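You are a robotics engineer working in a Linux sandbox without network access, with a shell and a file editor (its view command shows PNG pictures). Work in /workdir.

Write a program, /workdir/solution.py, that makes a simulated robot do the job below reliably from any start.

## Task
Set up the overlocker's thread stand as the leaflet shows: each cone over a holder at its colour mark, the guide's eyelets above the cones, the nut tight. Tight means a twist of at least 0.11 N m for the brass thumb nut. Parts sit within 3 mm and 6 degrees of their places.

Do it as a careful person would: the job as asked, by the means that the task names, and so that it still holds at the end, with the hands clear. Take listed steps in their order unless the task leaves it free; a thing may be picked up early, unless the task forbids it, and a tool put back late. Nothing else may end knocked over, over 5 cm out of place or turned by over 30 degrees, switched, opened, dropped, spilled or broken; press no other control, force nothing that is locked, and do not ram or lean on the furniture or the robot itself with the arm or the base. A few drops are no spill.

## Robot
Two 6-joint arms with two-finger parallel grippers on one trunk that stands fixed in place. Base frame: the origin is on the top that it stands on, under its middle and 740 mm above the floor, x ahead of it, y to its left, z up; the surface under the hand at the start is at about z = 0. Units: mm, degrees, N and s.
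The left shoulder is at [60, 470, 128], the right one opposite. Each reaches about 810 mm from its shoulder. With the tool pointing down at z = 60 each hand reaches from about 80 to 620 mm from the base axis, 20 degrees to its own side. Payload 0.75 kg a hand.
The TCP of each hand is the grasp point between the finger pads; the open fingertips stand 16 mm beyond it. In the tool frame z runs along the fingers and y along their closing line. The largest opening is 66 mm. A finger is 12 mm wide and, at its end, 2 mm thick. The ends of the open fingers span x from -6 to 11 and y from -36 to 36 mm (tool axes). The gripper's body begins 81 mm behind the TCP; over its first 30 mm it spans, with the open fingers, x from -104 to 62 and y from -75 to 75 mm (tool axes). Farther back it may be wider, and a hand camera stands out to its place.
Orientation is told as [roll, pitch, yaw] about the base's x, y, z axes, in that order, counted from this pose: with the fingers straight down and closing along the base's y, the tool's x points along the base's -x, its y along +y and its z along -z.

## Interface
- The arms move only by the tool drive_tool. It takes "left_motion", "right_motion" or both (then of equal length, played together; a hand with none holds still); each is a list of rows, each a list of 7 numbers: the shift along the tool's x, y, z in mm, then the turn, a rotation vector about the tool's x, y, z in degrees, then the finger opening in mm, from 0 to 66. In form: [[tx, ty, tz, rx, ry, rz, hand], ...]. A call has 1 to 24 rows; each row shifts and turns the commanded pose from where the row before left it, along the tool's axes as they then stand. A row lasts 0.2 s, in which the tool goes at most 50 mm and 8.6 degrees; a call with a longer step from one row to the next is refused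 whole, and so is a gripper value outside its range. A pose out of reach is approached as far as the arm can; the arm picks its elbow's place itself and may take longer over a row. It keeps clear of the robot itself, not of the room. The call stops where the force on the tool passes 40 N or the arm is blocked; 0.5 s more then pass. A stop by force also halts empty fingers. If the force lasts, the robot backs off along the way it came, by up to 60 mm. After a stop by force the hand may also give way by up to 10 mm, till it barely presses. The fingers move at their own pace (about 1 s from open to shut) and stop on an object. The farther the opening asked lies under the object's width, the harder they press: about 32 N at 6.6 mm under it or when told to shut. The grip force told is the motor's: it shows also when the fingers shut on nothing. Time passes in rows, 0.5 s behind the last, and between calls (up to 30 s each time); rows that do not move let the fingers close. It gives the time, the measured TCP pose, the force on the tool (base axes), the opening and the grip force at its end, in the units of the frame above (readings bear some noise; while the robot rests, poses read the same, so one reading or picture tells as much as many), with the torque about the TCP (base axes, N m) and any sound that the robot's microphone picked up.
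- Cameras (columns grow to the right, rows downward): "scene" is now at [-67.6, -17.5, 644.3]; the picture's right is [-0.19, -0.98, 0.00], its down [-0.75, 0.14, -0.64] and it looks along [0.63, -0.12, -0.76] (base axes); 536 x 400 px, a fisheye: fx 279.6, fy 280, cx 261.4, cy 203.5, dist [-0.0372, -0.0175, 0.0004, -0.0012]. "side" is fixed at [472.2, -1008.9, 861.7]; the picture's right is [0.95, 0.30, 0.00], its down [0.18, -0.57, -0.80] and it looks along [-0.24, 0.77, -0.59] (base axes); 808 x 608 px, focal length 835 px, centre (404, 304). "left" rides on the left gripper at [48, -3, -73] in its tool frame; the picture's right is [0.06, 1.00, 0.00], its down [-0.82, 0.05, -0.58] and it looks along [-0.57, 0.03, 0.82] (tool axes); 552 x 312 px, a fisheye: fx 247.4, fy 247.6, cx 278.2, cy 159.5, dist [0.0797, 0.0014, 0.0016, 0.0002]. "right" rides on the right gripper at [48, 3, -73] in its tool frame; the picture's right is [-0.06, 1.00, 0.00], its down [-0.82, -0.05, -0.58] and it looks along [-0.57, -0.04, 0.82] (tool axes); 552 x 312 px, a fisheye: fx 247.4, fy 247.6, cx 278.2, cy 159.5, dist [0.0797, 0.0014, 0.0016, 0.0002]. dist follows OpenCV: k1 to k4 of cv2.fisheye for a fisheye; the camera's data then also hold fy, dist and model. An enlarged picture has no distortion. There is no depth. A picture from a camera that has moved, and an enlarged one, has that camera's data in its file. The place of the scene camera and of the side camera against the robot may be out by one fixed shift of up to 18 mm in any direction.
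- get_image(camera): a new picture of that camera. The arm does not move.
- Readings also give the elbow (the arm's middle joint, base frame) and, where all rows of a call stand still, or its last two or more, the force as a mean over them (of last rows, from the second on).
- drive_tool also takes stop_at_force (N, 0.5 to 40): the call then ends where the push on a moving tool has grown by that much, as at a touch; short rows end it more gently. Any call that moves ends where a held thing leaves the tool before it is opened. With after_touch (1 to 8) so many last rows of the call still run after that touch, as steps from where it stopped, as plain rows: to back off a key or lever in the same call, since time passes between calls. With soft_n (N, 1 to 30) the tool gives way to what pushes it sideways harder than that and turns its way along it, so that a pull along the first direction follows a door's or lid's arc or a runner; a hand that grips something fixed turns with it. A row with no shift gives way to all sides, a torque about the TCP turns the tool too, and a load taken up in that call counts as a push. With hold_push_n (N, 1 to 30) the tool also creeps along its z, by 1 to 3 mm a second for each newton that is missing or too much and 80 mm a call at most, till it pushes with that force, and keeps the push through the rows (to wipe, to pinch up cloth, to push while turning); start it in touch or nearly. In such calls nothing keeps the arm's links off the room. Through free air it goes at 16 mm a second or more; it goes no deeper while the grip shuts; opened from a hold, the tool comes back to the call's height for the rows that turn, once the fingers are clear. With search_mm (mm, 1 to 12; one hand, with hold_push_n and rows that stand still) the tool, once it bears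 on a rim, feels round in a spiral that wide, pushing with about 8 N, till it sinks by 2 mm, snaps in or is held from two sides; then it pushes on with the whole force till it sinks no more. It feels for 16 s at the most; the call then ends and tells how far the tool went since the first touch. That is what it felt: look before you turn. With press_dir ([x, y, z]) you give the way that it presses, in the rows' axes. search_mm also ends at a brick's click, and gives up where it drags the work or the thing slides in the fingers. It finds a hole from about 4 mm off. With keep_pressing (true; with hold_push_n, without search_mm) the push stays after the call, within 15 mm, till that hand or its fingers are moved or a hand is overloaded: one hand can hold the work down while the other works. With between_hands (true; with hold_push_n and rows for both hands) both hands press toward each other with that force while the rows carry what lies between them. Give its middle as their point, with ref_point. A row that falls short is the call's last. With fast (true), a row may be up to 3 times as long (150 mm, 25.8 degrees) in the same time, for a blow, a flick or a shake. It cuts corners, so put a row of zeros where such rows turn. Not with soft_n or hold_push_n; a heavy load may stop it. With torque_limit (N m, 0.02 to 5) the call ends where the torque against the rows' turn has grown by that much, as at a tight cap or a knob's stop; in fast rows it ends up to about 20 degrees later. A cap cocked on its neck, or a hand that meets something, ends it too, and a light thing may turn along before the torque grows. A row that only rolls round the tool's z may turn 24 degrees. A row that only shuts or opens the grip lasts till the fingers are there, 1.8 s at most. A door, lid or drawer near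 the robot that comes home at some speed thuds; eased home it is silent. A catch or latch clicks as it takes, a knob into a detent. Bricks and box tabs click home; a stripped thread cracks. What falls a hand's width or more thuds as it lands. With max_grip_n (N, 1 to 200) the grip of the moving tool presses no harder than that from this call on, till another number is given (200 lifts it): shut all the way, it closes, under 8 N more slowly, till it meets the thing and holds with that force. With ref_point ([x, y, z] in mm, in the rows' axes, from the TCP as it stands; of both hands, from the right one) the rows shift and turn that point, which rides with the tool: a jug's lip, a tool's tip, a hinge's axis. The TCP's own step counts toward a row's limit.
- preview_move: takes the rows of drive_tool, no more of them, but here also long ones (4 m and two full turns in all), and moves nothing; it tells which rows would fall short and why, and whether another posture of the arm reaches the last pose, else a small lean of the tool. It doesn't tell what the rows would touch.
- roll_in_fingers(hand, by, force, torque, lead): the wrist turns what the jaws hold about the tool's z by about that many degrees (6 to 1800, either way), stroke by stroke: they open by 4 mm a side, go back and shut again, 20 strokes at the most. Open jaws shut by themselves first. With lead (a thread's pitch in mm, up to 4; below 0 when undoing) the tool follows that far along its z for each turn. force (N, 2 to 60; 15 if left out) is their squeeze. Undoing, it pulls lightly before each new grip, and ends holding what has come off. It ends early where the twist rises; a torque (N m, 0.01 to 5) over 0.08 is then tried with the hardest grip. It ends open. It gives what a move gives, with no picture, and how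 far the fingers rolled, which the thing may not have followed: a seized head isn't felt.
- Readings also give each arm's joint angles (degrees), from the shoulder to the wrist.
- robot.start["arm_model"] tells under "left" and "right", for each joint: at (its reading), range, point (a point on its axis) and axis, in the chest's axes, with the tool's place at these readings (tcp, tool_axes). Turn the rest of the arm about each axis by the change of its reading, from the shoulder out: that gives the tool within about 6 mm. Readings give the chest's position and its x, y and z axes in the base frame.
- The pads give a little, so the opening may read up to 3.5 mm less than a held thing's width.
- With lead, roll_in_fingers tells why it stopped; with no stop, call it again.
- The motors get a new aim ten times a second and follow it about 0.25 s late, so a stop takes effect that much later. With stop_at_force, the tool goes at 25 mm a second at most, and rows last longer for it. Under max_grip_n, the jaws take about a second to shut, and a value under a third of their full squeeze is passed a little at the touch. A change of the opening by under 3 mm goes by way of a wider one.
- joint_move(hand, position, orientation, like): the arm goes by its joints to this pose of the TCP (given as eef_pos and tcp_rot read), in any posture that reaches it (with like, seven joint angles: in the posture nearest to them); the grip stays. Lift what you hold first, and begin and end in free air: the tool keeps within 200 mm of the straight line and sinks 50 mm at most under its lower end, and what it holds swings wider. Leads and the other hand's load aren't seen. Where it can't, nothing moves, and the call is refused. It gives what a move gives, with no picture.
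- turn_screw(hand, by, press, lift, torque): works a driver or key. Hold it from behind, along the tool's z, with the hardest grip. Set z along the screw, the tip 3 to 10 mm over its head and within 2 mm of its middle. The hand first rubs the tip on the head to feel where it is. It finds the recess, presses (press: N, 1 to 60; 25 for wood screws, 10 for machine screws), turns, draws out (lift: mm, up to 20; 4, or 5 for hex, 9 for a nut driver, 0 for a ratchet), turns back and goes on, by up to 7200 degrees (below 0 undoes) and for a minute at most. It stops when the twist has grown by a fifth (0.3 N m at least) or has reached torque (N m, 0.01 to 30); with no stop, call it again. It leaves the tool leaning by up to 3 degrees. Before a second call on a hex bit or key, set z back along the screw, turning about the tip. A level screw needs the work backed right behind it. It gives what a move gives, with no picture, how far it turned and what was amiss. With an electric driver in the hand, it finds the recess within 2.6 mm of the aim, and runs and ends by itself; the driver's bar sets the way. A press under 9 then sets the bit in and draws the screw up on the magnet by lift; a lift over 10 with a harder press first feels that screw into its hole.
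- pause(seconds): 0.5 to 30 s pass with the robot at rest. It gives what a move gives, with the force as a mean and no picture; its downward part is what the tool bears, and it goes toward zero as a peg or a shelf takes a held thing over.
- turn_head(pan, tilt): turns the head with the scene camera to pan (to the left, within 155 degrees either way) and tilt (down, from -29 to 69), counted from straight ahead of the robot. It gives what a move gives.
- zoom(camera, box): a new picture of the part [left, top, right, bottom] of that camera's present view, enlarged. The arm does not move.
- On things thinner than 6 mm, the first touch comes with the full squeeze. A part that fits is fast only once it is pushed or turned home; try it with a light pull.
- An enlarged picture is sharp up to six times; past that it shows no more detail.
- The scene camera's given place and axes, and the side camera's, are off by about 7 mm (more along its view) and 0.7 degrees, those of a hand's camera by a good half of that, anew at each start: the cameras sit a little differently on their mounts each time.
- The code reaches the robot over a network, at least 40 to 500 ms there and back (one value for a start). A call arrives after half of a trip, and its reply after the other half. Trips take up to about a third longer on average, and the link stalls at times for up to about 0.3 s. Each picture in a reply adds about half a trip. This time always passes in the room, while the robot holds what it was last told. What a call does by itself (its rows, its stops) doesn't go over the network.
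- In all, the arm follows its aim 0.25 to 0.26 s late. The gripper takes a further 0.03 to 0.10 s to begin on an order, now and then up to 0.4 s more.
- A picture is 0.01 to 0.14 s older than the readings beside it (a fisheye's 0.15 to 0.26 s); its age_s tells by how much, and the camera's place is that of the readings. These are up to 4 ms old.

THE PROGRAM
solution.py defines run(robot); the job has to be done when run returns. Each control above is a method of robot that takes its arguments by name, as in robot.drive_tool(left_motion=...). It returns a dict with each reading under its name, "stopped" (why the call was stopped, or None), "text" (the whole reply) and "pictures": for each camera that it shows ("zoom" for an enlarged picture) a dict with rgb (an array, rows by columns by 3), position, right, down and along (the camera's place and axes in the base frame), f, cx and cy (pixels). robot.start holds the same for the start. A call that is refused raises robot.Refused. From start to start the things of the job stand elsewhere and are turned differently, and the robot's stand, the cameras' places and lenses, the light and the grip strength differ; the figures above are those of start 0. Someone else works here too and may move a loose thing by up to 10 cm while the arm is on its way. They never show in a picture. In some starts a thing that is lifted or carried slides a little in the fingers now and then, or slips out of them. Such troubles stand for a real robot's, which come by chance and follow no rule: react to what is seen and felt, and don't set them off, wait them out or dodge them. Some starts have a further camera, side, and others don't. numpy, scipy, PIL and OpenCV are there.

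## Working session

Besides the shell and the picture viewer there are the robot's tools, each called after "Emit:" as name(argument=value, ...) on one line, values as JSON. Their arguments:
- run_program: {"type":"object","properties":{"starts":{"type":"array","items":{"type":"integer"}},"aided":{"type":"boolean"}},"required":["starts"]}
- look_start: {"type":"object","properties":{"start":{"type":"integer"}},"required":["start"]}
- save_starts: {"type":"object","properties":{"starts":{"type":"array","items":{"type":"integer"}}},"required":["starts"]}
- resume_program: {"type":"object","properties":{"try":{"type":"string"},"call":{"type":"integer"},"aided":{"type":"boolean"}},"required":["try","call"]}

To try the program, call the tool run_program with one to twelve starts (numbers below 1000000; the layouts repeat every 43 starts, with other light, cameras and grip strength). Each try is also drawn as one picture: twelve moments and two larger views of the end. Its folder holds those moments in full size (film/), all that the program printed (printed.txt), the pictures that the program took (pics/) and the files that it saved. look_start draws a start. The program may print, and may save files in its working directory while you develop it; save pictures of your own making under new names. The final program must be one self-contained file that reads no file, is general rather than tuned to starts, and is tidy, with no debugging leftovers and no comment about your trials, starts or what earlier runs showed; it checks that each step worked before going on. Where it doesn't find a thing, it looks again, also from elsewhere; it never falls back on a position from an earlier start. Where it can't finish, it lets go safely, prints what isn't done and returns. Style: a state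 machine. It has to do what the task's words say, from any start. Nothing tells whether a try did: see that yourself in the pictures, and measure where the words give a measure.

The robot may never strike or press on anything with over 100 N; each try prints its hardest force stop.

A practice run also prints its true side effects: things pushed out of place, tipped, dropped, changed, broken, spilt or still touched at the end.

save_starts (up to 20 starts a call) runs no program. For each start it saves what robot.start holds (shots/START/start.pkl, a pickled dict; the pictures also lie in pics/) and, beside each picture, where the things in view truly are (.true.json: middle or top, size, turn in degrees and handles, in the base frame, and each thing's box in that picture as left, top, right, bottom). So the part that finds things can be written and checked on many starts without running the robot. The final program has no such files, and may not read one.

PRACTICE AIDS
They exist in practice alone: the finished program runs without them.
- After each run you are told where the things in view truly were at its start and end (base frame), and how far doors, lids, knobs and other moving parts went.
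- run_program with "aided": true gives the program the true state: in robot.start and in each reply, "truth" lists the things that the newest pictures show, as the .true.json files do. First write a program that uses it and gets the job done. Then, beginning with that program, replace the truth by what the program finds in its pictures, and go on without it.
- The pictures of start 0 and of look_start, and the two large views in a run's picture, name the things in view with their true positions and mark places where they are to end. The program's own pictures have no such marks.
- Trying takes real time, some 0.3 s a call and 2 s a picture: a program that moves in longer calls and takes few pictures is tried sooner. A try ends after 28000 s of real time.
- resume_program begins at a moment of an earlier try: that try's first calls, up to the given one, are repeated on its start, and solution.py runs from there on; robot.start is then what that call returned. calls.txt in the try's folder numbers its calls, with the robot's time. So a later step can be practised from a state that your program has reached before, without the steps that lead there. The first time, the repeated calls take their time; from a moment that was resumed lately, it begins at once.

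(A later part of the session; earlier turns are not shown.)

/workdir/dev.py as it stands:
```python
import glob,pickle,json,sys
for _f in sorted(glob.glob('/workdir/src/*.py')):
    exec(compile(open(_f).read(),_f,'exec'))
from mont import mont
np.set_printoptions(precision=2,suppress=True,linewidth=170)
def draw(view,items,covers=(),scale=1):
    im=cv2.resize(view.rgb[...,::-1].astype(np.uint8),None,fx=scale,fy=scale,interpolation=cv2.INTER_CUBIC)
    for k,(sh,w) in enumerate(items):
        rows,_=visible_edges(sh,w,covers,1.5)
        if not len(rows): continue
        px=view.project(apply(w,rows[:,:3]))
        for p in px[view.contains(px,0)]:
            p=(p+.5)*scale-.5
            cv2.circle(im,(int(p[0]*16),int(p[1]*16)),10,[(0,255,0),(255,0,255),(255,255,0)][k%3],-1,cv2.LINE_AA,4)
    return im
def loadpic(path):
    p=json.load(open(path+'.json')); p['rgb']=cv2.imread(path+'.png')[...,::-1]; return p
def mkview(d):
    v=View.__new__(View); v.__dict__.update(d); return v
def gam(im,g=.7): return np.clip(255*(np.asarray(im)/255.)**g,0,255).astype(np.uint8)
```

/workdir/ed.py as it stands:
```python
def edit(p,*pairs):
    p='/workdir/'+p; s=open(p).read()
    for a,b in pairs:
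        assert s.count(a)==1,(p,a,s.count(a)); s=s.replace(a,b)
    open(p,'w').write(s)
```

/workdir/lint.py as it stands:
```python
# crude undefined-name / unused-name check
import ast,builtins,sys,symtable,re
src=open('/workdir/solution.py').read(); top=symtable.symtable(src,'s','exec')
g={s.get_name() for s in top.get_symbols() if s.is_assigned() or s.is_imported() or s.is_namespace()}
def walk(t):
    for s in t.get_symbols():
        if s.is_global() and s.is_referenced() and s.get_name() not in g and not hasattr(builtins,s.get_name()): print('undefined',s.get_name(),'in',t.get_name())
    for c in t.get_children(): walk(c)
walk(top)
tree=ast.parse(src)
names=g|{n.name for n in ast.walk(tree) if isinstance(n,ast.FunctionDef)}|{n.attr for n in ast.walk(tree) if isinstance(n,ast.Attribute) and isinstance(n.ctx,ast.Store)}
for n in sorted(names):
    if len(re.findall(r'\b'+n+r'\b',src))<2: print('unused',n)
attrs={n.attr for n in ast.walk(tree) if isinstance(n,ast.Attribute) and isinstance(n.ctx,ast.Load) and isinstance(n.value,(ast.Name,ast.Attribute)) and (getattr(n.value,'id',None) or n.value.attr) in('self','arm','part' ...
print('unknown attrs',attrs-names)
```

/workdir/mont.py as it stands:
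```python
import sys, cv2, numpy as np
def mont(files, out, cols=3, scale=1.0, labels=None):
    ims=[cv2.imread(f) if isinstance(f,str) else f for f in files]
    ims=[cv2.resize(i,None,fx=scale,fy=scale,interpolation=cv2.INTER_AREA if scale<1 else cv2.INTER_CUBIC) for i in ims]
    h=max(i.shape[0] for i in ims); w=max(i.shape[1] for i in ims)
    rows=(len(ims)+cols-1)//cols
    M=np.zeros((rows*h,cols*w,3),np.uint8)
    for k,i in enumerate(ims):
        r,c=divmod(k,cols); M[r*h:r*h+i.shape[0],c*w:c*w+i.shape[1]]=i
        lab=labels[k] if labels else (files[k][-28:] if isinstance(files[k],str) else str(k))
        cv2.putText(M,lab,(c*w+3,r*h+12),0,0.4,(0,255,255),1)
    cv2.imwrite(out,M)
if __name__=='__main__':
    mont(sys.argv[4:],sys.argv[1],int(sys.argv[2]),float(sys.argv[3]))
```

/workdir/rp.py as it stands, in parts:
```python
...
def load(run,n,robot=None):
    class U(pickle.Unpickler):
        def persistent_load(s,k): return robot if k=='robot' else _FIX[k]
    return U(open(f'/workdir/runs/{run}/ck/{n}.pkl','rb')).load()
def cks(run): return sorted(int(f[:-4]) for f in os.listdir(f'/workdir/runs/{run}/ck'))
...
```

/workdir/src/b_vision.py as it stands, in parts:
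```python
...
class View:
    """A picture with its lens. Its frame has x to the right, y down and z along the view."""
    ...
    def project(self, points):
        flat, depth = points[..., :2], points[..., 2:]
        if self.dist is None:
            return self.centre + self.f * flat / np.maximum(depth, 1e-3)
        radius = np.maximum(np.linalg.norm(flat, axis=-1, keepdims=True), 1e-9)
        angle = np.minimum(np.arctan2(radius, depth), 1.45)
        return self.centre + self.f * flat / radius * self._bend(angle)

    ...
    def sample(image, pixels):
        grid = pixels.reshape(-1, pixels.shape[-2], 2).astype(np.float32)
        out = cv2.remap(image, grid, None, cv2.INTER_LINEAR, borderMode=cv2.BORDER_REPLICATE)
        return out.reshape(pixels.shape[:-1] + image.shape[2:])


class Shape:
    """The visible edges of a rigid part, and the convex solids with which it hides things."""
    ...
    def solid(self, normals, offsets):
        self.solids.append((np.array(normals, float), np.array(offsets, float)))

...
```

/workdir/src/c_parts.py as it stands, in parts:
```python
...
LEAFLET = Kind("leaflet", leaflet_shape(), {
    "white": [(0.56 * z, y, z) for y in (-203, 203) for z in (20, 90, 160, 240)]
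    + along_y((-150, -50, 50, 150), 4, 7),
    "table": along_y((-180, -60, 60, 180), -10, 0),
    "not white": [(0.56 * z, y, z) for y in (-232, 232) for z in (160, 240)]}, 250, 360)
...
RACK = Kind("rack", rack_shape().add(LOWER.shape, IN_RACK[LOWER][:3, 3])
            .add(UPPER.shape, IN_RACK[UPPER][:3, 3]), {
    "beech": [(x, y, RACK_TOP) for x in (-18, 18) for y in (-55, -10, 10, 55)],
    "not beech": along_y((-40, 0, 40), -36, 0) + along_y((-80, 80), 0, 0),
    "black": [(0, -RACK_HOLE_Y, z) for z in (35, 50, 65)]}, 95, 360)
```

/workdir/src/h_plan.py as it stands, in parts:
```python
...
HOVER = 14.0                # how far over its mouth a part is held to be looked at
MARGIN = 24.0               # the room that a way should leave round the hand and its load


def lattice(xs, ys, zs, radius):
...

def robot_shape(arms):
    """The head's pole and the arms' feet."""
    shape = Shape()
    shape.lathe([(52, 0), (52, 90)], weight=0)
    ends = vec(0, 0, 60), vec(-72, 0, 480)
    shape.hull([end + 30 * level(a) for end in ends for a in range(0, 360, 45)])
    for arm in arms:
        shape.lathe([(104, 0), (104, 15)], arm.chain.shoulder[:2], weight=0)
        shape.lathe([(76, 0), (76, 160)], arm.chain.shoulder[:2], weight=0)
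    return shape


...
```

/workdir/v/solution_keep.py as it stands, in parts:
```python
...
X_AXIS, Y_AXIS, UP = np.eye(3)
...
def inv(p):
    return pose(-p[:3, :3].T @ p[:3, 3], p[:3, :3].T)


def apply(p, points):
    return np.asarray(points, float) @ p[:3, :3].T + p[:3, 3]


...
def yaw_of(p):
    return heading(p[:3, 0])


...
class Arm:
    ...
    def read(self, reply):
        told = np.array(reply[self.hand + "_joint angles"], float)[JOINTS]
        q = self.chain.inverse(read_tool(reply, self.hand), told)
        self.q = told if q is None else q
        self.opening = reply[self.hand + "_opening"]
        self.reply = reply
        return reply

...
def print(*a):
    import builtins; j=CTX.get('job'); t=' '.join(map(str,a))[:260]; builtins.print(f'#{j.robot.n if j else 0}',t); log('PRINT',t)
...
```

View /workdir/v/tops.png

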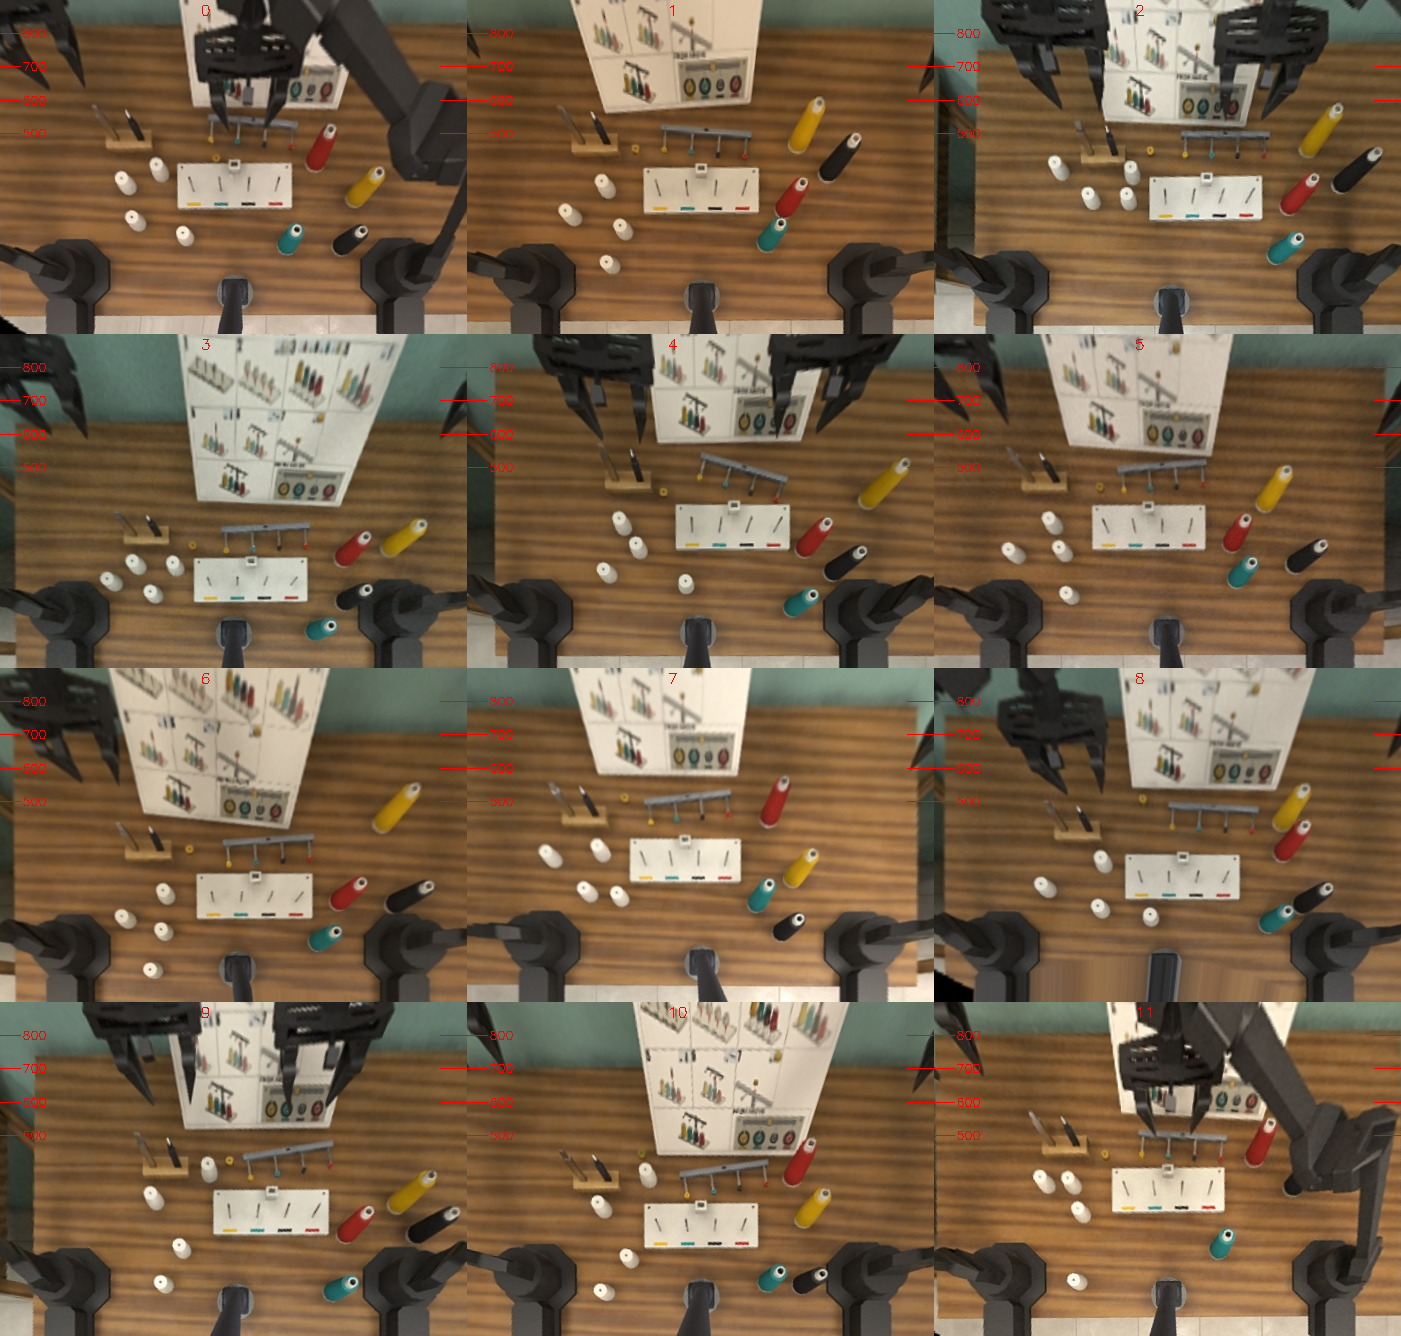

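```bash
cd /workdir && cat > t96.py <<'EOF'
from dev import *
for s in range(30):
    st=pickle.load(open(f'shots/{s}/start.pkl','rb'))
    v=View(st['pictures']['scene'])
    tr=json.load(open(glob.glob(f'shots/{s}/**/*scene*.true.json',recursive=True)[0]))
    if s==0: print(str(tr)[:1500])
    xs=np.arange(950,450,-2.);ys=np.arange(600,-600,-6.)
    P=np.stack(np.meshgrid(xs,ys,[0.],indexing='ij'),-1)[:,:,0]
    im=View.sample(v.rgb,v.project(apply(inv(v.pose),P)))
    wood=(im[...,0]>im[...,2]*1.45)&(im[...,0]>im[...,1]*1.08)&(im[...,0]>50)
    e=[xs[np.argmax(np.convolve(c,np.ones(8),'valid')>7)] for c in wood.T if c.sum()>30]
    things=tr if isinstance(tr,list) else tr.get('things')
    pl=[t for t in things if 'plate' in t.get('name','') or 'base' in t.get('name','')]
    lf=[t for t in things if 'leaflet' in t.get('name','')]
    print(s,np.percentile(e,[50,75]),[ (t['name'],t.get('middle') or t.get('top')) for t in pl+lf])
EOF
python3 t96.py; sed -n 75,200p src/b_vision.py; grep -n "robot_body" src/*.py x/*.py
```

```text
{'time_s': 0.0, 'things': [{'name': 'white cone holder', 'centre': [166.0, 143.0, 20.0], 'size': [46.0, 46.0, 40.0], 'yaw': 92.0, 'tilt': 0, 'foot_top_z': [0.0, 40.0], 'box': [167, 290, 188, 313]}, {'name': 'white cone holder', 'centre': [210.0, 284.0, 20.0], 'size': [46.0, 46.0, 40.0], 'yaw': -92.0, 'tilt': 0, 'foot_top_z': [0.0, 40.0], 'box': [115, 279, 137, 301]}, {'name': 'white cone holder', 'centre': [354.0, 215.0, 20.0], 'size': [46.0, 46.0, 40.0], 'yaw': -85.0, 'tilt': 0, 'foot_top_z': [0.0, 40.0], 'box': [142, 230, 159, 251]}, {'name': 'white cone holder', 'centre': [317.0, 311.0, 20.0], 'size': [46.0, 46.0, 40.0], 'yaw': 98.0, 'tilt': 0, 'foot_top_z': [0.0, 40.0], 'box': [109, 245, 129, 266]}, {'name': 'yellow thread cone', 'centre':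 [282.0, -354.0, 55.0], 'size': [58.0, 55.0, 110.0], 'yaw': 110.0, 'tilt': 0, 'foot_top_z': [0.0, 110.0], 'box': [346, 205, 373, 242]}, {'name': 'teal thread cone', 'centre': [144.0, -153.0, 55.0], 'size': [58.0, 55.0, 110.0], 'yaw': 39.0, 'tilt': 0, 'foot_top_z': [0.0, 110.0], 'box': [289, 267, 317, 304]}, {'name': 'black thread cone', 'centre': [141.0, -313.0, 55.0], 'size': [58.0, 55.0, 110.0], 'yaw': -139.0, 'tilt': 0, 'foot_top_z': [0.0, 110.0], 'box': [348, 254, 381, 291]}, {'name': 'red thread cone', 'centre': [386.0, -236.0, 55.0], 'size': [58.0, 55.0, 110.0], 'yaw': -101.0, 'tilt': 0, 'foot_top_z': [0.0, 110.0], 'box': [297, 182, 318, 219]}, {'name': 'silver lower mast', 'centre': [440.0, 335.0, 59.0], 'size': [18.0, 12.0, 110.0
0 [708. 826.] [('leaflet', None)]
1 [818. 820.] []
2 [678.  750.5] [('leaflet', None)]
3 [634. 637.] [('leaflet', None)]
4 [702.  782.5] [('leaflet', None)]
5 [794. 798.] [('leaflet', None)]
6 [706. 708.] [('leaflet', None)]
7 [782. 784.] []
8 [674. 750.] [('leaflet', None)]
9 [722. 742.] [('leaflet', None)]
10 [704. 708.] [('leaflet', None)]
11 [806. 808.] [('leaflet', None)]
12 [670. 794.] [('leaflet', None)]
13 [719.  784.5] [('leaflet', None)]
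14 [684. 796.] [('leaflet', None)]
15 [692. 822.] [('leaflet', None)]
16 [818. 824.] []
17 [746. 818.] [('leaflet', None)]
18 [758. 762.] [('leaflet', None)]
19 [786. 788.] []
20 [712. 714.] [('leaflet', None)]
21 [690. 694.] [('leaflet', None)]
22 [778. 786.] [('leaflet', None)]
23 [739. 798.] [('leaflet', None)]
24 [741. 800.] [('leaflet', None)]
25 [732. 736.] []
26 [688. 690.] [('leaflet', None)]
27 [680. 792.] [('leaflet', None)]
28 [666. 768.] [('leaflet', None)]
29 [670. 775.] [('leaflet', None)]
        """The outline of a mark or a hole on a face that looks up."""
        for side, along, half, span in ((X_AXIS, Y_AXIS, size[0] / 2, size[1] / 2),
                                        (Y_AXIS, X_AXIS, size[1] / 2, size[0] / 2)):
            for out in (side, -side):
                middle, reach = np.array(centre, float) + out * half, along * (span - 0.5)
                self.line(middle - reach, middle + reach, UP, UP + 1e-3 * out, 0, tone, True, weight)

    def box(self, centre, size, rounding=0.0, tone=EITHER, crease=False, weight=1.0, foot=True):
        centre, half = np.array(centre, float), np.array(size, float) / 2
        axes = np.eye(3)
        normals = unit(np.array([n for n in itertools.product((-1, 0, 1), repeat=3)
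                                 if 0 < np.count_nonzero(n) <= 1 + (rounding > 0)], float))
        self.solid(normals, normals @ centre + np.abs(normals) @ (half - rounding) + rounding)
        for i, j, k in ((2, 0, 1), (2, 1, 0), (0, 1, 2)):
            for si, sj in itertools.product((1, -1), repeat=2):
                if weight and (foot or i != 2 or si > 0):
                    a, b = si * axes[i], sj * axes[j]
                    middle = centre + a * (half[i] - rounding) + b * (half[j] - rounding)
                    reach = axes[k] * (half[k] - max(rounding, 0.5))
                    self.line(middle - reach, middle + reach, a, b, rounding, tone, crease, weight)

    def lathe(self, profile, at=(0, 0), tone=EITHER, creases=None, weight=1.0, solid=True):
        """A convex body of revolution: (radius, height) from the foot up.

        creases gives, for a corner of the profile, the tone of the face over it against the one
        under it."""
        profile, at = np.array(profile, float), vec(*at, 0)
        along = np.diff(profile, axis=0)
        normals = np.r_[[[0, -1]], unit(np.c_[along[:, 1], -along[:, 0]]), [[0, 1]]]
        if weight:
            self.lathes.append((profile, normals, at, tone, creases or {}, weight))
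        if solid:
            ring = np.array([level(a) for a in range(0, 360, 20)])
            planes = [[-UP, UP]] + [ring * n[0] + UP * n[1] for n in normals[1:-1]]
            offsets = [[-profile[0, 1], profile[-1, 1]]]
            offsets += [np.full(len(ring), n @ p) for n, p in zip(normals[1:-1], profile)]
            planes = np.concatenate(planes)
            self.solid(planes, np.concatenate(offsets) + planes @ at)

    def circle(self, centre, radius, tone, face=UP):
        """The rim of a hole or a spot on a face that looks up or down."""
        count = max(12, round(2 * math.pi * radius / self.step - 0.26))
        for angle in np.arange(count) * 360 / count:
            out = level(angle)
            self.straight.append(np.r_[centre + radius * out, np.cross(UP, out), face,
                                       face + 1e-3 * out, 0, tone, True, 1.0])

    def hull(self, points):
        planes = np.unique(ConvexHull(points).equations.round(5), axis=0)
        self.solid(planes[:, :3], -planes[:, 3])

    def solid(self, normals, offsets):
        self.solids.append((np.array(normals, float), np.array(offsets, float)))

    def add(self, other, shift=(0, 0, 0), edges=True):
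        shift = np.array(shift, float)
        self.solids += [(n, d + n @ shift) for n, d in other.solids]
        if edges:
            self.straight += [np.r_[row[:3] + shift, row[3:]] for row in other.straight]
            self.lathes += [(p, n, at + shift, *rest) for p, n, at, *rest in other.lathes]
        self._table = None
        return self

    def edges(self, eye):
        """Rows of point, tangent, outward direction, tone and weight (0 where no edge shows)."""
        rows = [self._straight_edges(eye)] if self.straight else []
        for lathe in self.lathes:
            rows += self._lathe_edges(eye, *lathe)
        return np.concatenate(rows)

    def _straight_edges(self, eye):
        if self._table is None:
            self._table = np.array(self.straight)
        point, tangent, a, b, rest = np.split(self._table, [3, 6, 9, 12], axis=1)
        rounding, tone, crease, weight = rest.T
        sight = unit(eye - point)
        sees_a, sees_b = np.sum(sight * a, 1) > 0, np.sum(sight * b, 1) > 0
        outline = sees_a != sees_b
        across = unit(np.cross(tangent, sight))
        across *= np.sign(np.sum(across * (a + b), 1))[:, None]
        out = np.where(outline[:, None], across, unit(b - a))
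        point = point + rounding[:, None] * np.where(outline[:, None], across, unit(a + b))
        facing = np.minimum(np.sum(sight * a, 1), np.sum(sight * b, 1)) > 0.15
        tone = np.where(outline | (np.sum(a * b, 1) > 0.9), tone, EITHER)
        return np.c_[point, tangent, out, tone, weight * (outline | (facing & (crease > 0)))]

    def _lathe_edges(self, eye, profile, normals, at, tone, creases, weight):
        eye, rows = eye - at, []
        for i, (radius, height) in enumerate(profile):
            angles = np.linspace(0, 2 * np.pi, max(12, round(6.3 * radius / self.step)), False)
            ring = np.c_[np.cos(angles), np.sin(angles), 0 * angles]
            point = radius * ring + height * UP
            under, over = (ring * n[0] + UP * n[1] for n in normals[i:i + 2])
            sight = unit(eye - point)
            low, high = np.sum(sight * under, 1), np.sum(sight * over, 1)
            outline = (low > 0) != (high > 0)
            crease = (low > 0.05) & (high > 0.05) & (i in creases)
            rows.append(np.c_[point + at, np.cross(UP, ring),
                              np.where(outline[:, None], under + over, under - over),
                              np.where(outline, tone, creases.get(i, EITHER)),
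                              weight * (outline | crease)])
        for low, high, (out, up) in zip(profile, profile[1:], normals[1:]):
            cosine = (out * low[0] - up * (eye[2] - low[1])) / (out * norm(eye[:2]) + 1e-9)
            count = max(1, round(norm(high - low) / self.step - 0.26))
            line = low + np.outer((np.arange(count) + 0.5) / count, high - low)
            for side in (1, -1):
                ring = level(heading(eye) + side * math.degrees(math.acos(np.clip(cosine, -1, 1))))
                rest = np.r_[out * UP - up * ring, out * ring + up * UP, tone,
                             weight * (abs(cosine) < 0.99)]
                rows.append(np.c_[np.outer(line[:, 0], ring) + np.outer(line[:, 1], UP) + at,
                                  np.tile(rest, (count, 1))])
        return rows

    def hides(self, eye, points, margin):
        """Which points lie behind this shape, grown by margin, for an eye (all in its frame)."""
        hidden = np.zeros(len(points), bool)
        for normals, offsets in self.solids:
            start = normals @ eye - offsets - margin
            rate = (points - eye) @ normals.T
            cross = -start / np.where(np.abs(rate) < 1e-9, 1e-9, rate)
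            enter = np.where(rate < 0, cross, 0).max(1)
            leave = np.where(rate >= 0, cross, 1).min(1)
            hidden |= enter < np.minimum(leave, 1)
        return hidden


src/i_scene.py:57:        self.stand, self.robot_body = stand, (robot_shape(arms), np.eye(4))
src/i_scene.py:84:        return Room([self.robot_body] + self.things(without))
src/i_scene.py:89:        return Room([self.robot_body, *self.fixtures.values()] + seated)
src/i_scene.py:129:            finds = eye.find(kind, len(lost), self.free, [self.robot_body] + self.things(),
src/i_scene.py:158:        known = [self.robot_body] + self.things()[len(self.fixtures):]
src/j_job.py:214:                views = views_of(self.arms, place, [self.scene.robot_body] + self.scene.things())
x/fixbody.py:5:    job,state=_begin(robot); job.scene.robot_body=(robot_shape(job.arms),np.eye(4)); job.__dict__.setdefault('sag',0.0)
```

```bash
cd /workdir && cat > t96.py <<'EOF'
from dev import *
for s in range(30):
    st=pickle.load(open(f'shots/{s}/start.pkl','rb'))
    v=View(st['pictures']['scene'])
    tr=json.load(open(glob.glob(f'shots/{s}/**/*scene*.true.json',recursive=True)[0]))
    xs=np.arange(950,450,-2.);ys=np.arange(600,-600,-6.)
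    P=np.stack(np.meshgrid(xs,ys,[0.],indexing='ij'),-1)[:,:,0]
    im=View.sample(v.rgb,v.project(apply(inv(v.pose),P)))
    wood=(im[...,0]>im[...,2]*1.45)&(im[...,0]>im[...,1]*1.08)&(im[...,0]>50)
    e=[xs[np.argmax(np.convolve(c,np.ones(8),'valid')>7)] for c in wood.T if c.sum()>30]
    names={t['name']:t for t in tr['things']}
    if s==0: print({k:v for k,v in tr.items() if k!='things'},list(names))
    ck=sorted(glob.glob(f'runs/*_start*/ck'))
    print(s,np.percentile(e,[90]),[(n,t['centre']) for n,t in names.items() if 'leaf' in n or 'stand' in n or 'pin' in n or 'plate' in n][:3])
EOF
python3 t96.py; cat > t97.py <<'EOF'
from rp import *
seen={}
for d in sorted(glob.glob('runs/0[45]*_start*/ck'))[::-1]:
    run=d.split('/')[1]; s=int(run.split('start')[1])%43
    if s in seen: continue
    try: job,_=load(run,cks(run)[0])
    except Exception as e: continue
    seen[s]=job.scene.stand[:2,3],yaw_of(job.scene.stand),job.scene.fixtures[LEAFLET][1][:2,3] if LEAFLET in job.scene.fixtures else None
for s in sorted(seen): print(s,seen[s])
EOF
python3 t97.py; grep -n "LEAFLET" src/*.py
```

```text
{'time_s': 0.0} ['white cone holder', 'yellow thread cone', 'teal thread cone', 'black thread cone', 'red thread cone', 'silver lower mast', 'black upper mast', 'grey thread guide', 'brass thumb nut', 'leaflet']
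0 [828.] [('leaflet', [640.0, -93.0, 133.0])]
1 [820.] []
2 [770.] [('leaflet', [640.0, -15.0, 133.0])]
3 [638.] [('leaflet', [486.0, -110.0, 133.0])]
4 [796.] [('leaflet', [663.0, -90.0, 133.0])]
5 [800.] [('leaflet', [638.0, 68.0, 133.0])]
6 [755.2] [('leaflet', [528.0, 48.0, 133.0])]
7 [786.] []
8 [754.] [('leaflet', [620.0, -115.0, 133.0])]
9 [750.] [('leaflet', [609.0, -60.0, 133.0])]
10 [814.] [('leaflet', [519.0, -83.0, 133.0])]
11 [816.] [('leaflet', [630.0, -78.0, 133.0])]
12 [810.] [('leaflet', [633.0, -241.0, 133.0])]
13 [806.] [('leaflet', [634.0, -160.0, 133.0])]
14 [796.] [('leaflet', [647.0, -93.0, 133.0])]
15 [824.] [('leaflet', [623.0, -58.0, 133.0])]
16 [824.] []
17 [818.] [('leaflet', [650.0, -56.0, 133.0])]
18 [912.2] [('leaflet', [636.0, -94.0, 133.0])]
19 [790.] []
20 [716.] [('leaflet', [586.0, 11.0, 133.0])]
21 [696.] [('leaflet', [552.0, -39.0, 133.0])]
22 [788.] [('leaflet', [645.0, -140.0, 133.0])]
23 [814.] [('leaflet', [656.0, -65.0, 133.0])]
24 [816.] [('leaflet', [657.0, -188.0, 133.0])]
25 [813.6] []
26 [704.] [('leaflet', [541.0, 19.0, 133.0])]
27 [814.] [('leaflet', [651.0, -23.0, 133.0])]
28 [770.] [('leaflet', [657.0, -49.0, 133.0])]
29 [788.] [('leaflet', [653.0, -12.0, 133.0])]
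0 (array([338.67,  -1.02]), -0.42826391100863864, array([529.3 , -93.48]))
1 (array([338.17,   4.51]), 0.5716945676571159, array([540.95,  73.59]))
2 (array([358.55, -98.08]), -0.7111379601130654, None)
3 (array([197.84, -48.48]), -0.48891117633850734, array([ 383.91, -105.59]))
4 (array([363.56, -99.87]), 0.7303030956071002, array([578.93, -89.12]))
5 (array([357.67,  39.5 ]), -0.5143340831270412, array([548.32,  63.05]))
6 (array([263.58, -48.26]), 0.03827590402723183, array([442.24,  61.17]))
7 (array([358.88,  58.94]), 0.5813920400384294, array([583.79, 116.3 ]))
8 (array([300.71, -54.78]), 0.10862130437033844, array([ 522.35, -118.67]))
9 (array([ 293.57, -102.16]), -0.18823716249065964, array([504.47, -63.49]))
10 (array([250.69,  -7.62]), 0.3674056886031553, array([421.25, -89.51]))
11 (array([350.02,   6.91]), -0.05264782106377356, array([532.55, -65.53]))
12 (array([ 347.42, -152.43]), 0.2566009002397586, array([ 533.21, -248.92]))
13 (array([ 350.58, -147.78]), 0.2885931635307217, array([ 536.88, -163.98]))
14 (array([359.69,  -6.83]), -0.061302368707598955, array([559.57, -87.1 ]))
15 (array([361.53,   9.4 ]), -0.07045770639153177, array([537.02, -40.42]))
16 (array([350.61,  95.74]), 0.054825710999334275, array([557.04,  39.24]))
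17 (array([355.56, -53.8 ]), -0.9295673786507033, array([558.68, -52.95]))
18 (array([355.67, -43.41]), 0.5675226854860701, array([543.66, -85.63]))
19 (array([350.98,  45.19]), -0.4439729551764481, array([522.2 ,  79.33]))
20 (array([304.58, -47.88]), -0.39311822505307925, array([492.16,  23.23]))
21 (array([249.63, -52.22]), 0.18772403978817714, array([452.69, -47.95]))
22 (array([349.83, -56.66]), 0.1415244701169646, array([ 547.83, -161.47]))
23 (array([358.35, -54.9 ]), -0.315161781640611, array([566.41, -70.29]))
24 (array([ 360.86, -104.81]), -0.5756481323509535, array([ 568.85, -190.42]))
25 (array([311.22,  39.43]), -0.5002787322056192, array([514.91,  48.76]))
26 (array([256.03,  -7.44]), -0.02284037304653072, array([447.83,   4.96]))
27 (array([360.62,   6.12]), 0.4192403030161377, array([564.06, -24.82]))
28 (array([348.63,   1.66]), -0.21499418423613587, array([556.36, -48.93]))
29 (array([341.21, -46.84]), 0.004454242083354281, array([546.32, -14.69]))
src/c_parts.py:225:LEAFLET = Kind("leaflet", leaflet_shape(), {
src/f_head.py:93:            span = 24 if kind in (PLATE, LEAFLET) else kind.period / 2
src/i_scene.py:122:        for kind, shape in ((LEAFLET, LEAFLET.shape), (RACK, EMPTY_RACK)):
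```

```bash
cd /workdir && cat > t97.py <<'EOF'
from rp import *
import builtins
n=0
for d in sorted(glob.glob('runs/0[345]*_start*/ck')):
    run=d.split('/')[1]; s=int(run.split('start')[1])
    try: ck=cks(run); job,_=load(run,ck[0]); last,_=load(run,ck[-1])
    except Exception as e: continue
    n+=1
    if LEAFLET not in job.scene.fixtures or RACK not in job.scene.fixtures:
        first=[c for c in ck if LEAFLET in load(run,c)[0].scene.fixtures][:1]
        print(run,s%43,[k.name for k in job.scene.fixtures],[k.name for k in last.scene.fixtures],first)
print(n)
EOF
python3 t97.py; cat src/f_head.py; sed -n 195,267p src/c_parts.py
```

```text
036_start45 2 ['plate', 'rack'] ['plate', 'rack', 'leaflet'] [405]
056_start198 26 ['plate', 'leaflet'] ['plate', 'leaflet', 'rack'] [76]
057_start217 2 ['plate', 'rack'] ['plate', 'rack', 'leaflet'] [201]
133
# ---------------------------------------------------------------------------- finding things

TABLE_X, TABLE_Y = (-100, 700), (-600, 600)
HEAD_VIEWS = ((0, 56), (35, 56), (-35, 56), (0, 40))
FALLEN_SIGMA = (25, 25, 25, 12, 12, 12)     # how far a fallen part may be off a guess


def zoom_on(robot, camera, lens, points, least):
    """An enlarged picture of some points in the camera's frame."""
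    pixels = np.clip(lens.project(points), 0, lens.size)
    low, high = pixels.min(0), pixels.max(0)
    half = np.clip((high - low).max(), least, lens.size[1]) / 2
    middle = np.clip((low + high) / 2, half, lens.size - half)
    box = [int(v) for v in (*(middle - half), *(middle + half))]
    return View(robot.zoom(camera=camera, box=box)["pictures"]["zoom"])


def grown(points, margin):
    """Points that lie round the given ones by a margin."""
    return (np.reshape(points, (-1, 1, 3)) + margin * np.r_[np.eye(3), -np.eye(3)]).reshape(-1, 3)


def covered(eye, points, covers):
    """Which points lie behind one of some shapes at their poses."""
    return np.any([shape.hides(apply(inv(at), eye), apply(inv(at), points), 2.0)
                   for shape, at in covers], axis=0)


class Eye:
    """Finds things in a camera's view: by their colours first, then by their edges, enlarged."""

    def __init__(self, robot, name):
        self.robot, self.name = robot, name
        self.view = self.soft = self.camera = self.white = None
        self.maps, self.blinds = {}, []     # blinds: what rides along and hides a part of the view
        self.news = 1.0                     # 1 where the picture has changed, else less

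    def take_picture(self):
        self.view = View(self.robot.get_image(camera=self.name)["pictures"][self.name])
        self.soft, self.maps = cv2.GaussianBlur(self.view.rgb, (0, 0), 0.6), {}

    def pixels(self, points):
        return self.view.project(apply(inv(self.camera), points))

    def colours(self, points):
        return View.sample(self.soft, self.pixels(points)[None])[0]

    def hidden(self, points, covers):
        """The share of some points that the camera does not see."""
        outside = ~self.view.contains(self.pixels(points))
        return np.mean(outside | covered(self.camera[:3, 3], points, covers))

    def table_colour(self):
        points = np.mgrid[100:550:10, -400:400:10, 0:1].reshape(3, -1).T
        return np.median(self.colours(points[self.view.contains(self.pixels(points))]), 0)

    def tint_map(self, tint):
        if tint.startswith("not "):
            return 1 - self.tint_map(tint[4:])
        if tint not in self.maps:
            share = likeness(self.soft, self.white, tint.removeprefix("new "))
            self.maps[tint] = np.float32(share * self.news if tint.startswith("new ") else share)
        return self.maps[tint]

    def scores(self, kind, places, yaws):
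        """How well the picture's colours agree with the thing standing at each place."""
        score = np.ones(len(places))
        cos, sin = np.cos(np.radians(yaws))[:, None], np.sin(np.radians(yaws))[:, None]
        for tint, (x, y, z) in ((tint, points.T) for tint, points in kind.tints.items()):
            hopeful = np.flatnonzero(score > 0.12)
            for i in np.array_split(hopeful, 1 + len(hopeful) // 30000) if len(hopeful) else ():
                turned_x, turned_y = cos[i] * x - sin[i] * y, sin[i] * x + cos[i] * y
                points = np.stack([turned_x, turned_y, 0 * cos[i] + z], -1) + places[i, None]
                score[i] *= View.sample(self.tint_map(tint), self.pixels(points)).mean(1)
        return score

    def proposals(self, kind, ground, count, covers=()):
        """The likeliest poses of a thing; ground takes places to those where a thing can stand."""
        step = 3 if kind.size < 30 else 5 if kind.size < 100 else 7
        places = np.mgrid[slice(*TABLE_X, step), slice(*TABLE_Y, step), 0:1].reshape(3, -1).T
        places = ground(places.astype(float))
        tint, points = next(iter(kind.tints.items()))
        pixels = self.pixels(places + points.mean(0) * (kind.period > 0, 1, 1))
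        nearby = cv2.dilate(self.tint_map(tint), np.ones((5, 5), np.uint8))
        likely = np.concatenate([View.sample(nearby, some[None])[0]
                                 for some in np.array_split(pixels, 6)])
        places = places[(likely > 0.25) & self.view.contains(pixels, 0)]
        if not len(places):
            return []
        sight = places - self.camera[:3, 3]
        turns = [np.degrees(np.arctan2(sight[:, 1], sight[:, 0]))]
        if kind.period:
            span = 24 if kind in (PLATE, LEAFLET) else kind.period / 2
            step = 4 if kind.size > 100 else 10
            turns = [np.full(len(places), yaw) for yaw in np.arange(-span, span, step)]
        scores = np.array([self.scores(kind, places, yaws) for yaws in turns])
        yaws, scores = np.array(turns)[scores.argmax(0), np.arange(len(places))], scores.max(0)
        found = []
        while len(found) < count and scores.max() > 0.1:
            best = scores.argmax()
            guess = upright(*places[best], yaws[best])
            found += [guess] * int(self.hidden(apply(guess, points), covers) < 0.75)
            scores[np.linalg.norm(places - places[best], axis=1) < 0.7 * kind.size] = 0
        return found

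    def examine(self, kind, guess, covers=(), sigma=(15, 15, 1, 0.2, 0.2, 8)):
        """Fits a thing's edges near a guess, in an enlarged picture."""
        back, eye = inv(self.camera), self.camera[:3, 3]
        corners = apply(guess, kind.shape.edges(apply(inv(guess), eye))[:, :3])
        views = [zoom_on(self.robot, self.name, self.view, apply(back, grown(corners, 20)), 80)]
        covers = [(shape, back @ at) for shape, at in covers] + self.blinds
        offsets, lifts = twists(sliding(15, 1.5, 6 * bool(kind.period), 1.5)), [0]
        if isinstance(kind, Fallen):        # it may be tilted, and rest on other things
            offsets, lifts = twists(sliding(28, 2, 12 * bool(kind.period), 3)), [0, 40]
            sigma = FALLEN_SIGMA
        turns = (0, 180) if kind.period and (len(lifts) > 1 or kind is GUIDE) else (0,)
        fits = [Fit(back @ guess)]
        for turn, lift in itertools.product(turns, lifts):
            up = (eye - corners.mean(0)) * lift / (eye - corners.mean(0))[2]
            middle = back @ shifted(guess, up) @ upright(0, 0, 0, turn)
            fits += [fit(kind.shape, views, middle, sigma, covers, start=start)
                     for start in search(kind.shape, views, middle @ offsets, covers, blur=2, keep=2)]
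        best = max(fits, key=lambda f: f.support * (f.count > 20))
        best.pose = self.camera @ best.pose
        return best

    def find(self, kind, count, ground, covers, guesses=()):
        """Up to so many standing things of a kind, as pairs of their support and their pose."""
        found = []
        for guess in [*self.proposals(kind, ground, count + 4, covers), *guesses] if count else ():
            seen = self.examine(kind, guess, covers)
            if seen.support > 0.6 and all(apart(seen.pose, other) > 20 for _, other in found):
                found.append((seen.support, upright(*seen.pose[:2, 3], guess[2, 3], yaw_of(seen.pose))))
            if sum(support > 0.8 for support, _ in found) == count:
                break
        return sorted(found, key=lambda pair: -pair[0])[:count]

    def find_fallen(self, kind, forms, ground, covers):
        """One fit after another of a part that rests in one of some ways."""
        for form in forms:
            for guess in self.proposals(form, ground, 2, covers):
                seen = self.examine(form, guess, covers)
                yield Fit(seen.pose @ form.rest, seen.support * (seen.count > 0.15 * len(kind.points)))

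    def polish(self, kind, guess, covers):
        """Fits a part that may be far off a guess: to the patch of its colour, then to its edges."""
        back = inv(self.camera)
        best, covers = Fit(back @ guess), [(shape, back @ at) for shape, at in covers] + self.blinds
        view = zoom_on(self.robot, self.name, self.view, apply(best.pose, grown(kind.outline, 35)), 80)
        patch = view.showing(np.minimum(3 * likeness(view.rgb, self.white, next(iter(kind.tints))), 1))
        ends = kind.height / 2 * UP + np.outer((0.5, -0.5), kind.spine)
        swings = np.r_[np.zeros((1, 6)), 20 * np.eye(6)[3:], -20 * np.eye(6)[3:]]
        for _ in range(3):
            before = best
            starts = [around(best.pose, pose(end), swings) for end in apply(best.pose, ends)]
            for start in np.concatenate(starts)[1:]:
                rough = fit(kind.shape, [patch], start, FALLEN_SIGMA, covers, (50, 30, 16)).pose
                seen = fit(kind.shape, [view], rough, FALLEN_SIGMA, covers, (10, 5, 2.5, 2))
                best = max(best, seen, key=lambda f: f.support * (f.count > 20))
            if best.support < before.support + 0.03:
                break
        return Fit(self.camera @ best.pose, best.support * (best.count > 0.28 * len(kind.points)))

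    def misses(self, kind, where, covers):
        """Whether a thing that should be in plain view is not there."""
        hidden = self.hidden(apply(where, next(iter(kind.tints.values()))), covers)
        yaw = yaw_of(where) if kind.period else heading(where[:3, 3] - self.camera[:3, 3])
        if hidden > 0.3 or self.scores(kind, where[None, :3, 3], vec(yaw))[0] > 0.25:
            return False
        seen = self.examine(kind, where, covers)
        return seen.support < 0.55 or apart(seen.pose, where) > 7


class Head(Eye):
    def __init__(self, robot):
        super().__init__(robot, "scene")
        self.correction = np.eye(4)     # from the camera's told pose to its true one
        self.table = None               # the table's colour against the plate's
        self.angles, self.memory = None, {}

    def look(self, pan, tilt):
        self.robot.turn_head(pan=pan, tilt=tilt)
        self.take_picture()
        self.camera, self.angles, self.news = self.view.pose @ self.correction, (pan, tilt), 1.0
        if self.angles in self.memory:
            change = np.log((self.soft + 12) / (self.memory[self.angles] + 12))
            change = np.abs(cv2.GaussianBlur(change, (0, 0), 1) - np.median(change, (0, 1))).max(-1)
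            change = cv2.morphologyEx(change, cv2.MORPH_CLOSE, np.ones((7, 7), np.uint8))
            self.news = np.clip(change / 0.05 - 0.8, 0.3, 1)

    def remember(self):
        """Keeps the picture, so that a later one tells what has changed."""
        self.memory[self.angles] = self.soft

    def find_plate(self):
        """The stand's pose, or None. The plate also gives the white and the camera's true tilt."""
        table = self.colours(np.mgrid[100:450:10, -300:300:10, 0:1].reshape(3, -1).T)
        self.white = np.median(table[table.sum(1) > np.percentile(table.sum(1), 90)], 0)
        for guess in self.proposals(PLATE, lambda places: places[places[:, 0] > 80], 3):
            seen = self.examine(PLATE, guess, sigma=(20, 20, 12, 1, 1, 8))
            if seen.support > 0.7:
                stand = upright(*seen.pose[:2, 3], 0, yaw_of(seen.pose))
                self.camera = stand @ inv(seen.pose) @ self.camera
                self.correction = inv(self.view.pose) @ self.camera
                self.white = np.median(self.colours(apply(stand, PLATE.tints["white"])), 0)
                self.table, self.maps = self.table_colour() / self.white, {}
                return stand
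        return None

    def marks(self, stand):
        """The colour of the mark at each pin, from the robot's left to its right."""
        spots = [apply(stand, along_y((y - 10, y, y + 10), MARK_X, PLATE_TOP)) for y in PIN_YS]
        seen = [np.median(self.colours(points), 0) for points in spots]
        return max(itertools.permutations(THREADS),
                   key=lambda order: sum(np.log(likeness(colour, self.white, tint) + 1e-12)
                                         for colour, tint in zip(seen, order)))


class HandEye(Eye):
    """A hand's camera as it stands now. It takes its white from the table's colour."""

    def __init__(self, arm, head):
        super().__init__(arm.robot, arm.hand)
        arm.read(self.robot.pause(seconds=0.5))
        self.take_picture()
        self.camera = arm.tool @ arm.mount
        self.white = self.table_colour() / head.table
        self.blinds = [(finger_solids(arm.opening), inv(arm.mount))]


class Fallen(Kind):
    """A way in which a dropped part may have come to rest; rest is the pose of the part's frame."""

    def __init__(self, kind, rotation):
        self.rest, spine = kind.resting(rotation), rotation @ kind.spine
        middle, tint = apply(self.rest, UP * kind.height / 2), "new " + next(iter(kind.tints))
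        inside = middle + np.outer(np.linspace(-0.38, 0.22, 5), spine)
        aside = (Y_AXIS if kind.lying else rotation[:, 0]) * (0.7 * kind.widths[0] + 11)
        ends = middle + np.outer((1, -1), spine / 2 + 14 * unit(spine))
        period = 360 if kind.period or abs(rotation[2, 2]) < 0.99 else 0
        tints = {tint: inside, "not " + tint: np.r_[inside + aside, inside - aside, ends]}
        super().__init__(kind.name, Posed(kind.shape, self.rest), tints, kind.size, period)


def along_y(ys, x, z):
    return [(x, y, z) for y in ys]


def cone_kind(tint):
    body = [(-10, y, z) for y in (-12, 0, 12) for z in (25, 50, 75)]
    beside = along_y((-38, 38), 0, 45) + [(-11, 0, 106), (-42, 0, 0)]
    kind = PartKind(tint + " cone", cone_shape(), {tint: body, "not " + tint: beside},
                    66, 0, pinch=84, widths=(45, 45), mouth=PIN_TOP, seat=PLATE_TOP)
    return kind.may_fall(95.2, (75, 115, 52, 27, 138), shifts=(0, -27, -54), taper=0.18)


PLATE = Kind("plate", plate_shape(), {
    "white": [(x, y, 16) for x in (-85, -35, 8) for y in (-155, -80, 25, 80, 155)],
    "table": [(x, y, 0) for x in (-117, 48) for y in (-140, 0, 140)] + along_y((-185, 185), -42, 0)},
    180, 360)
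LEAFLET = Kind("leaflet", leaflet_shape(), {
    "white": [(0.56 * z, y, z) for y in (-203, 203) for z in (20, 90, 160, 240)]
    + along_y((-150, -50, 50, 150), 4, 7),
    "table": along_y((-180, -60, 60, 180), -10, 0),
    "not white": [(0.56 * z, y, z) for y in (-232, 232) for z in (160, 240)]}, 250, 360)
HOLDER = PartKind("holder", holder_shape(), {
    "white": [(0, -11, 40), (0, 11, 40), (11, 0, 40), (-11, 0, 40), (-19, 0, 25)],
    "not white": [(0, -32, 20), (0, 32, 20), (34, 0, 40), (-34, 0, 0)]},
    36, 0, pinch=14, widths=(46, 46), mouth=PIN_TOP, seat=PLATE_TOP)
CONES = {tint: cone_kind(tint) for tint in THREADS}
LOWER = PartKind("lower mast", lower_shape(), {"grey": [(0, 0, z) for z in (40, 60, 80, 100)]},
                 40, 180, pinch=75, widths=(12, 18), mouth=SOCKET_TOP, seat=PLATE_TOP)
UPPER = PartKind("upper mast", upper_shape(), {"black": [(0, 0, z) for z in (30, 45, 60)]},
                 40, 180, pinch=50, widths=(12, 18), mouth=LOWER.seat + LOWER_TOP,
                 seat=LOWER.seat + LOWER_SHOULDER)
GUIDE = PartKind("guide", guide_shape(), {
    "grey": along_y((-120, -85, -50, -18, 18, 50, 85, 120), 0, 11),
    "table": along_y((-80, 0, 80), -26, 0) + along_y((-146, 146), 0, 7)},
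    145, 360, pinch=9.5, widths=(16, None), mouth=UPPER.seat + UPPER_TOP,
    seat=UPPER.seat + UPPER_SHOULDER)
NUT = PartKind("nut", nut_shape(), {
    "brass": [(*(6.5 * level(a))[:2], NUT_TOP) for a in range(0, 360, 60)],
    "not brass": [(*(21 * level(a))[:2], 6) for a in range(0, 360, 60)]},
    22, 0, pinch=9.5, widths=(23.6, 23.6), mouth=GUIDE.mouth,
    seat=GUIDE.seat + GUIDE_TOP + THREAD_LENGTH)
HOLDER.may_fall(100.9, (180, 70, 35, 135), shifts=(0, 10), taper=0.38)
LOWER.may_fall(90, (75, 105, 52, 27), shifts=(0, -25, -50))
UPPER.may_fall(90, (75, 105, 52, 27), shifts=(0, -28))
GUIDE.may_fall(None, (20, -20, 45, -45), shifts=(0, 78, -78))
NUT.may_fall(90, (35,), shifts=(-2.5, -1))
# What the guide and the nut go onto, with its frame at the tip of the stud.
MATES = {kind: Shape().add(first.shape, UP * (first.seat - kind.mouth))
         .add(second.shape, UP * (second.seat - kind.mouth))
         for kind, first, second in ((GUIDE, LOWER, UPPER), (NUT, UPPER, GUIDE))}
IN_RACK = {LOWER: pose((0, RACK_HOLE_Y, RACK_FLOOR)), UPPER: pose((0, -RACK_HOLE_Y, RACK_FLOOR))}
EMPTY_RACK = rack_shape()
RACK = Kind("rack", rack_shape().add(LOWER.shape, IN_RACK[LOWER][:3, 3])
            .add(UPPER.shape, IN_RACK[UPPER][:3, 3]), {
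    "beech": [(x, y, RACK_TOP) for x in (-18, 18) for y in (-55, -10, 10, 55)],
    "not beech": along_y((-40, 0, 40), -36, 0) + along_y((-80, 80), 0, 0),
    "black": [(0, -RACK_HOLE_Y, z) for z in (35, 50, 65)]}, 95, 360)
```

```bash
cd /workdir && grep -n "class Silhouette" -A22 src/*.py && python3 - <<'EOF'
from ed import edit
edit('src/h_plan.py',
('''def robot_shape(arms):
    """The head's pole and the arms' feet."""
    shape = Shape()
''','''def surroundings(arms, stand):
    """The wall behind the stand, the head's pole and the arms' feet."""
    shape = Shape()
    shape.solid([-X_AXIS], [-stand[0, 3] - WALL_GAP])
'''),
('''MARGIN = 24.0               # the room that a way should leave round the hand and its load
''','''MARGIN = 24.0               # the room that a way should leave round the hand and its load
WALL_GAP = 400.0            # the room behind the stand's socket that the arms may use
'''))
import re
for f in ('src/i_scene.py','src/j_job.py'):
    s=open(f).read().replace('robot_body','bounds').replace('robot_shape(arms)','surroundings(arms, stand)')
    open(f,'w').write(s)
EOF
grep -n "bounds" src/*.py; awk 'length>105' src/*.py; python3 lint.py; cat x/flip.py
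```

```text
src/b_vision.py:216:class Silhouette(Shape):
src/b_vision.py-217-    """A shape that hides all that is in line with it, even what lies before it."""
src/b_vision.py-218-
src/b_vision.py-219-    def hides(self, eye, points, margin):
src/b_vision.py-220-        return super().hides(eye, eye + 4 * (points - eye), margin + 1.5)
src/b_vision.py-221-
src/b_vision.py-222-
src/b_vision.py-223-class Fit:
src/b_vision.py-224-    """A fitted pose, with the share of the expected edges that the pictures show there."""
src/b_vision.py-225-
src/b_vision.py-226-    def __init__(self, where, support=0.0, count=0, information=None):
src/b_vision.py-227-        self.pose, self.support, self.count, self.information = where, support, count, information
src/b_vision.py-228-
src/b_vision.py-229-
src/b_vision.py-230-def visible_edges(shape, where, covers, margin):
src/b_vision.py-231-    """The edges of a shape at a pose in the camera's frame, less those hidden by the covers."""
src/b_vision.py-232-    eye = inv(where)[:3, 3]
src/b_vision.py-233-    rows = shape.edges(eye)
src/b_vision.py-234-    index = np.flatnonzero(rows[:, 10] > 0)
src/b_vision.py-235-    rows = rows[index]
src/b_vision.py-236-    lifted = rows[:, :3] + 0.4 * unit(rows[:, 6:9]) + 1.5 * unit(eye - rows[:, :3])
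src/b_vision.py-237-    shown = ~shape.hides(eye, lifted, -0.1)
src/b_vision.py-238-    points = apply(where, rows[:, :3])
src/i_scene.py:57:        self.stand, self.bounds = stand, (surroundings(arms, stand), np.eye(4))
src/i_scene.py:84:        return Room([self.bounds] + self.things(without))
src/i_scene.py:89:        return Room([self.bounds, *self.fixtures.values()] + seated)
src/i_scene.py:129:            finds = eye.find(kind, len(lost), self.free, [self.bounds] + self.things(),
src/i_scene.py:158:        known = [self.bounds] + self.things()[len(self.fixtures):]
src/j_job.py:214:                views = views_of(self.arms, place, [self.scene.bounds] + self.scene.things())
unused __getattr__
unused persistent_id
unused persistent_load
unknown attrs set()


# ---- development: turn the nut upside down first, and leave out the holders and cones
_calibrate=Job.calibrate
def calibrate(s):
    r=_calibrate(s); nut=s.scene.part_of(NUT)
    s.scene.seats=[seat for seat in s.scene.seats if seat.step>1]
    if nut.pose is not None:
        nut.pose=nut.pose@pose(NUT_TOP*UP,rot(180*X_AXIS)); nut.dropped=True
    return r
Job.calibrate=calibrate
def run(robot):
    CTX.update(views=True,most=8,limit=3300)
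    drive_job(*begin(robot))
```

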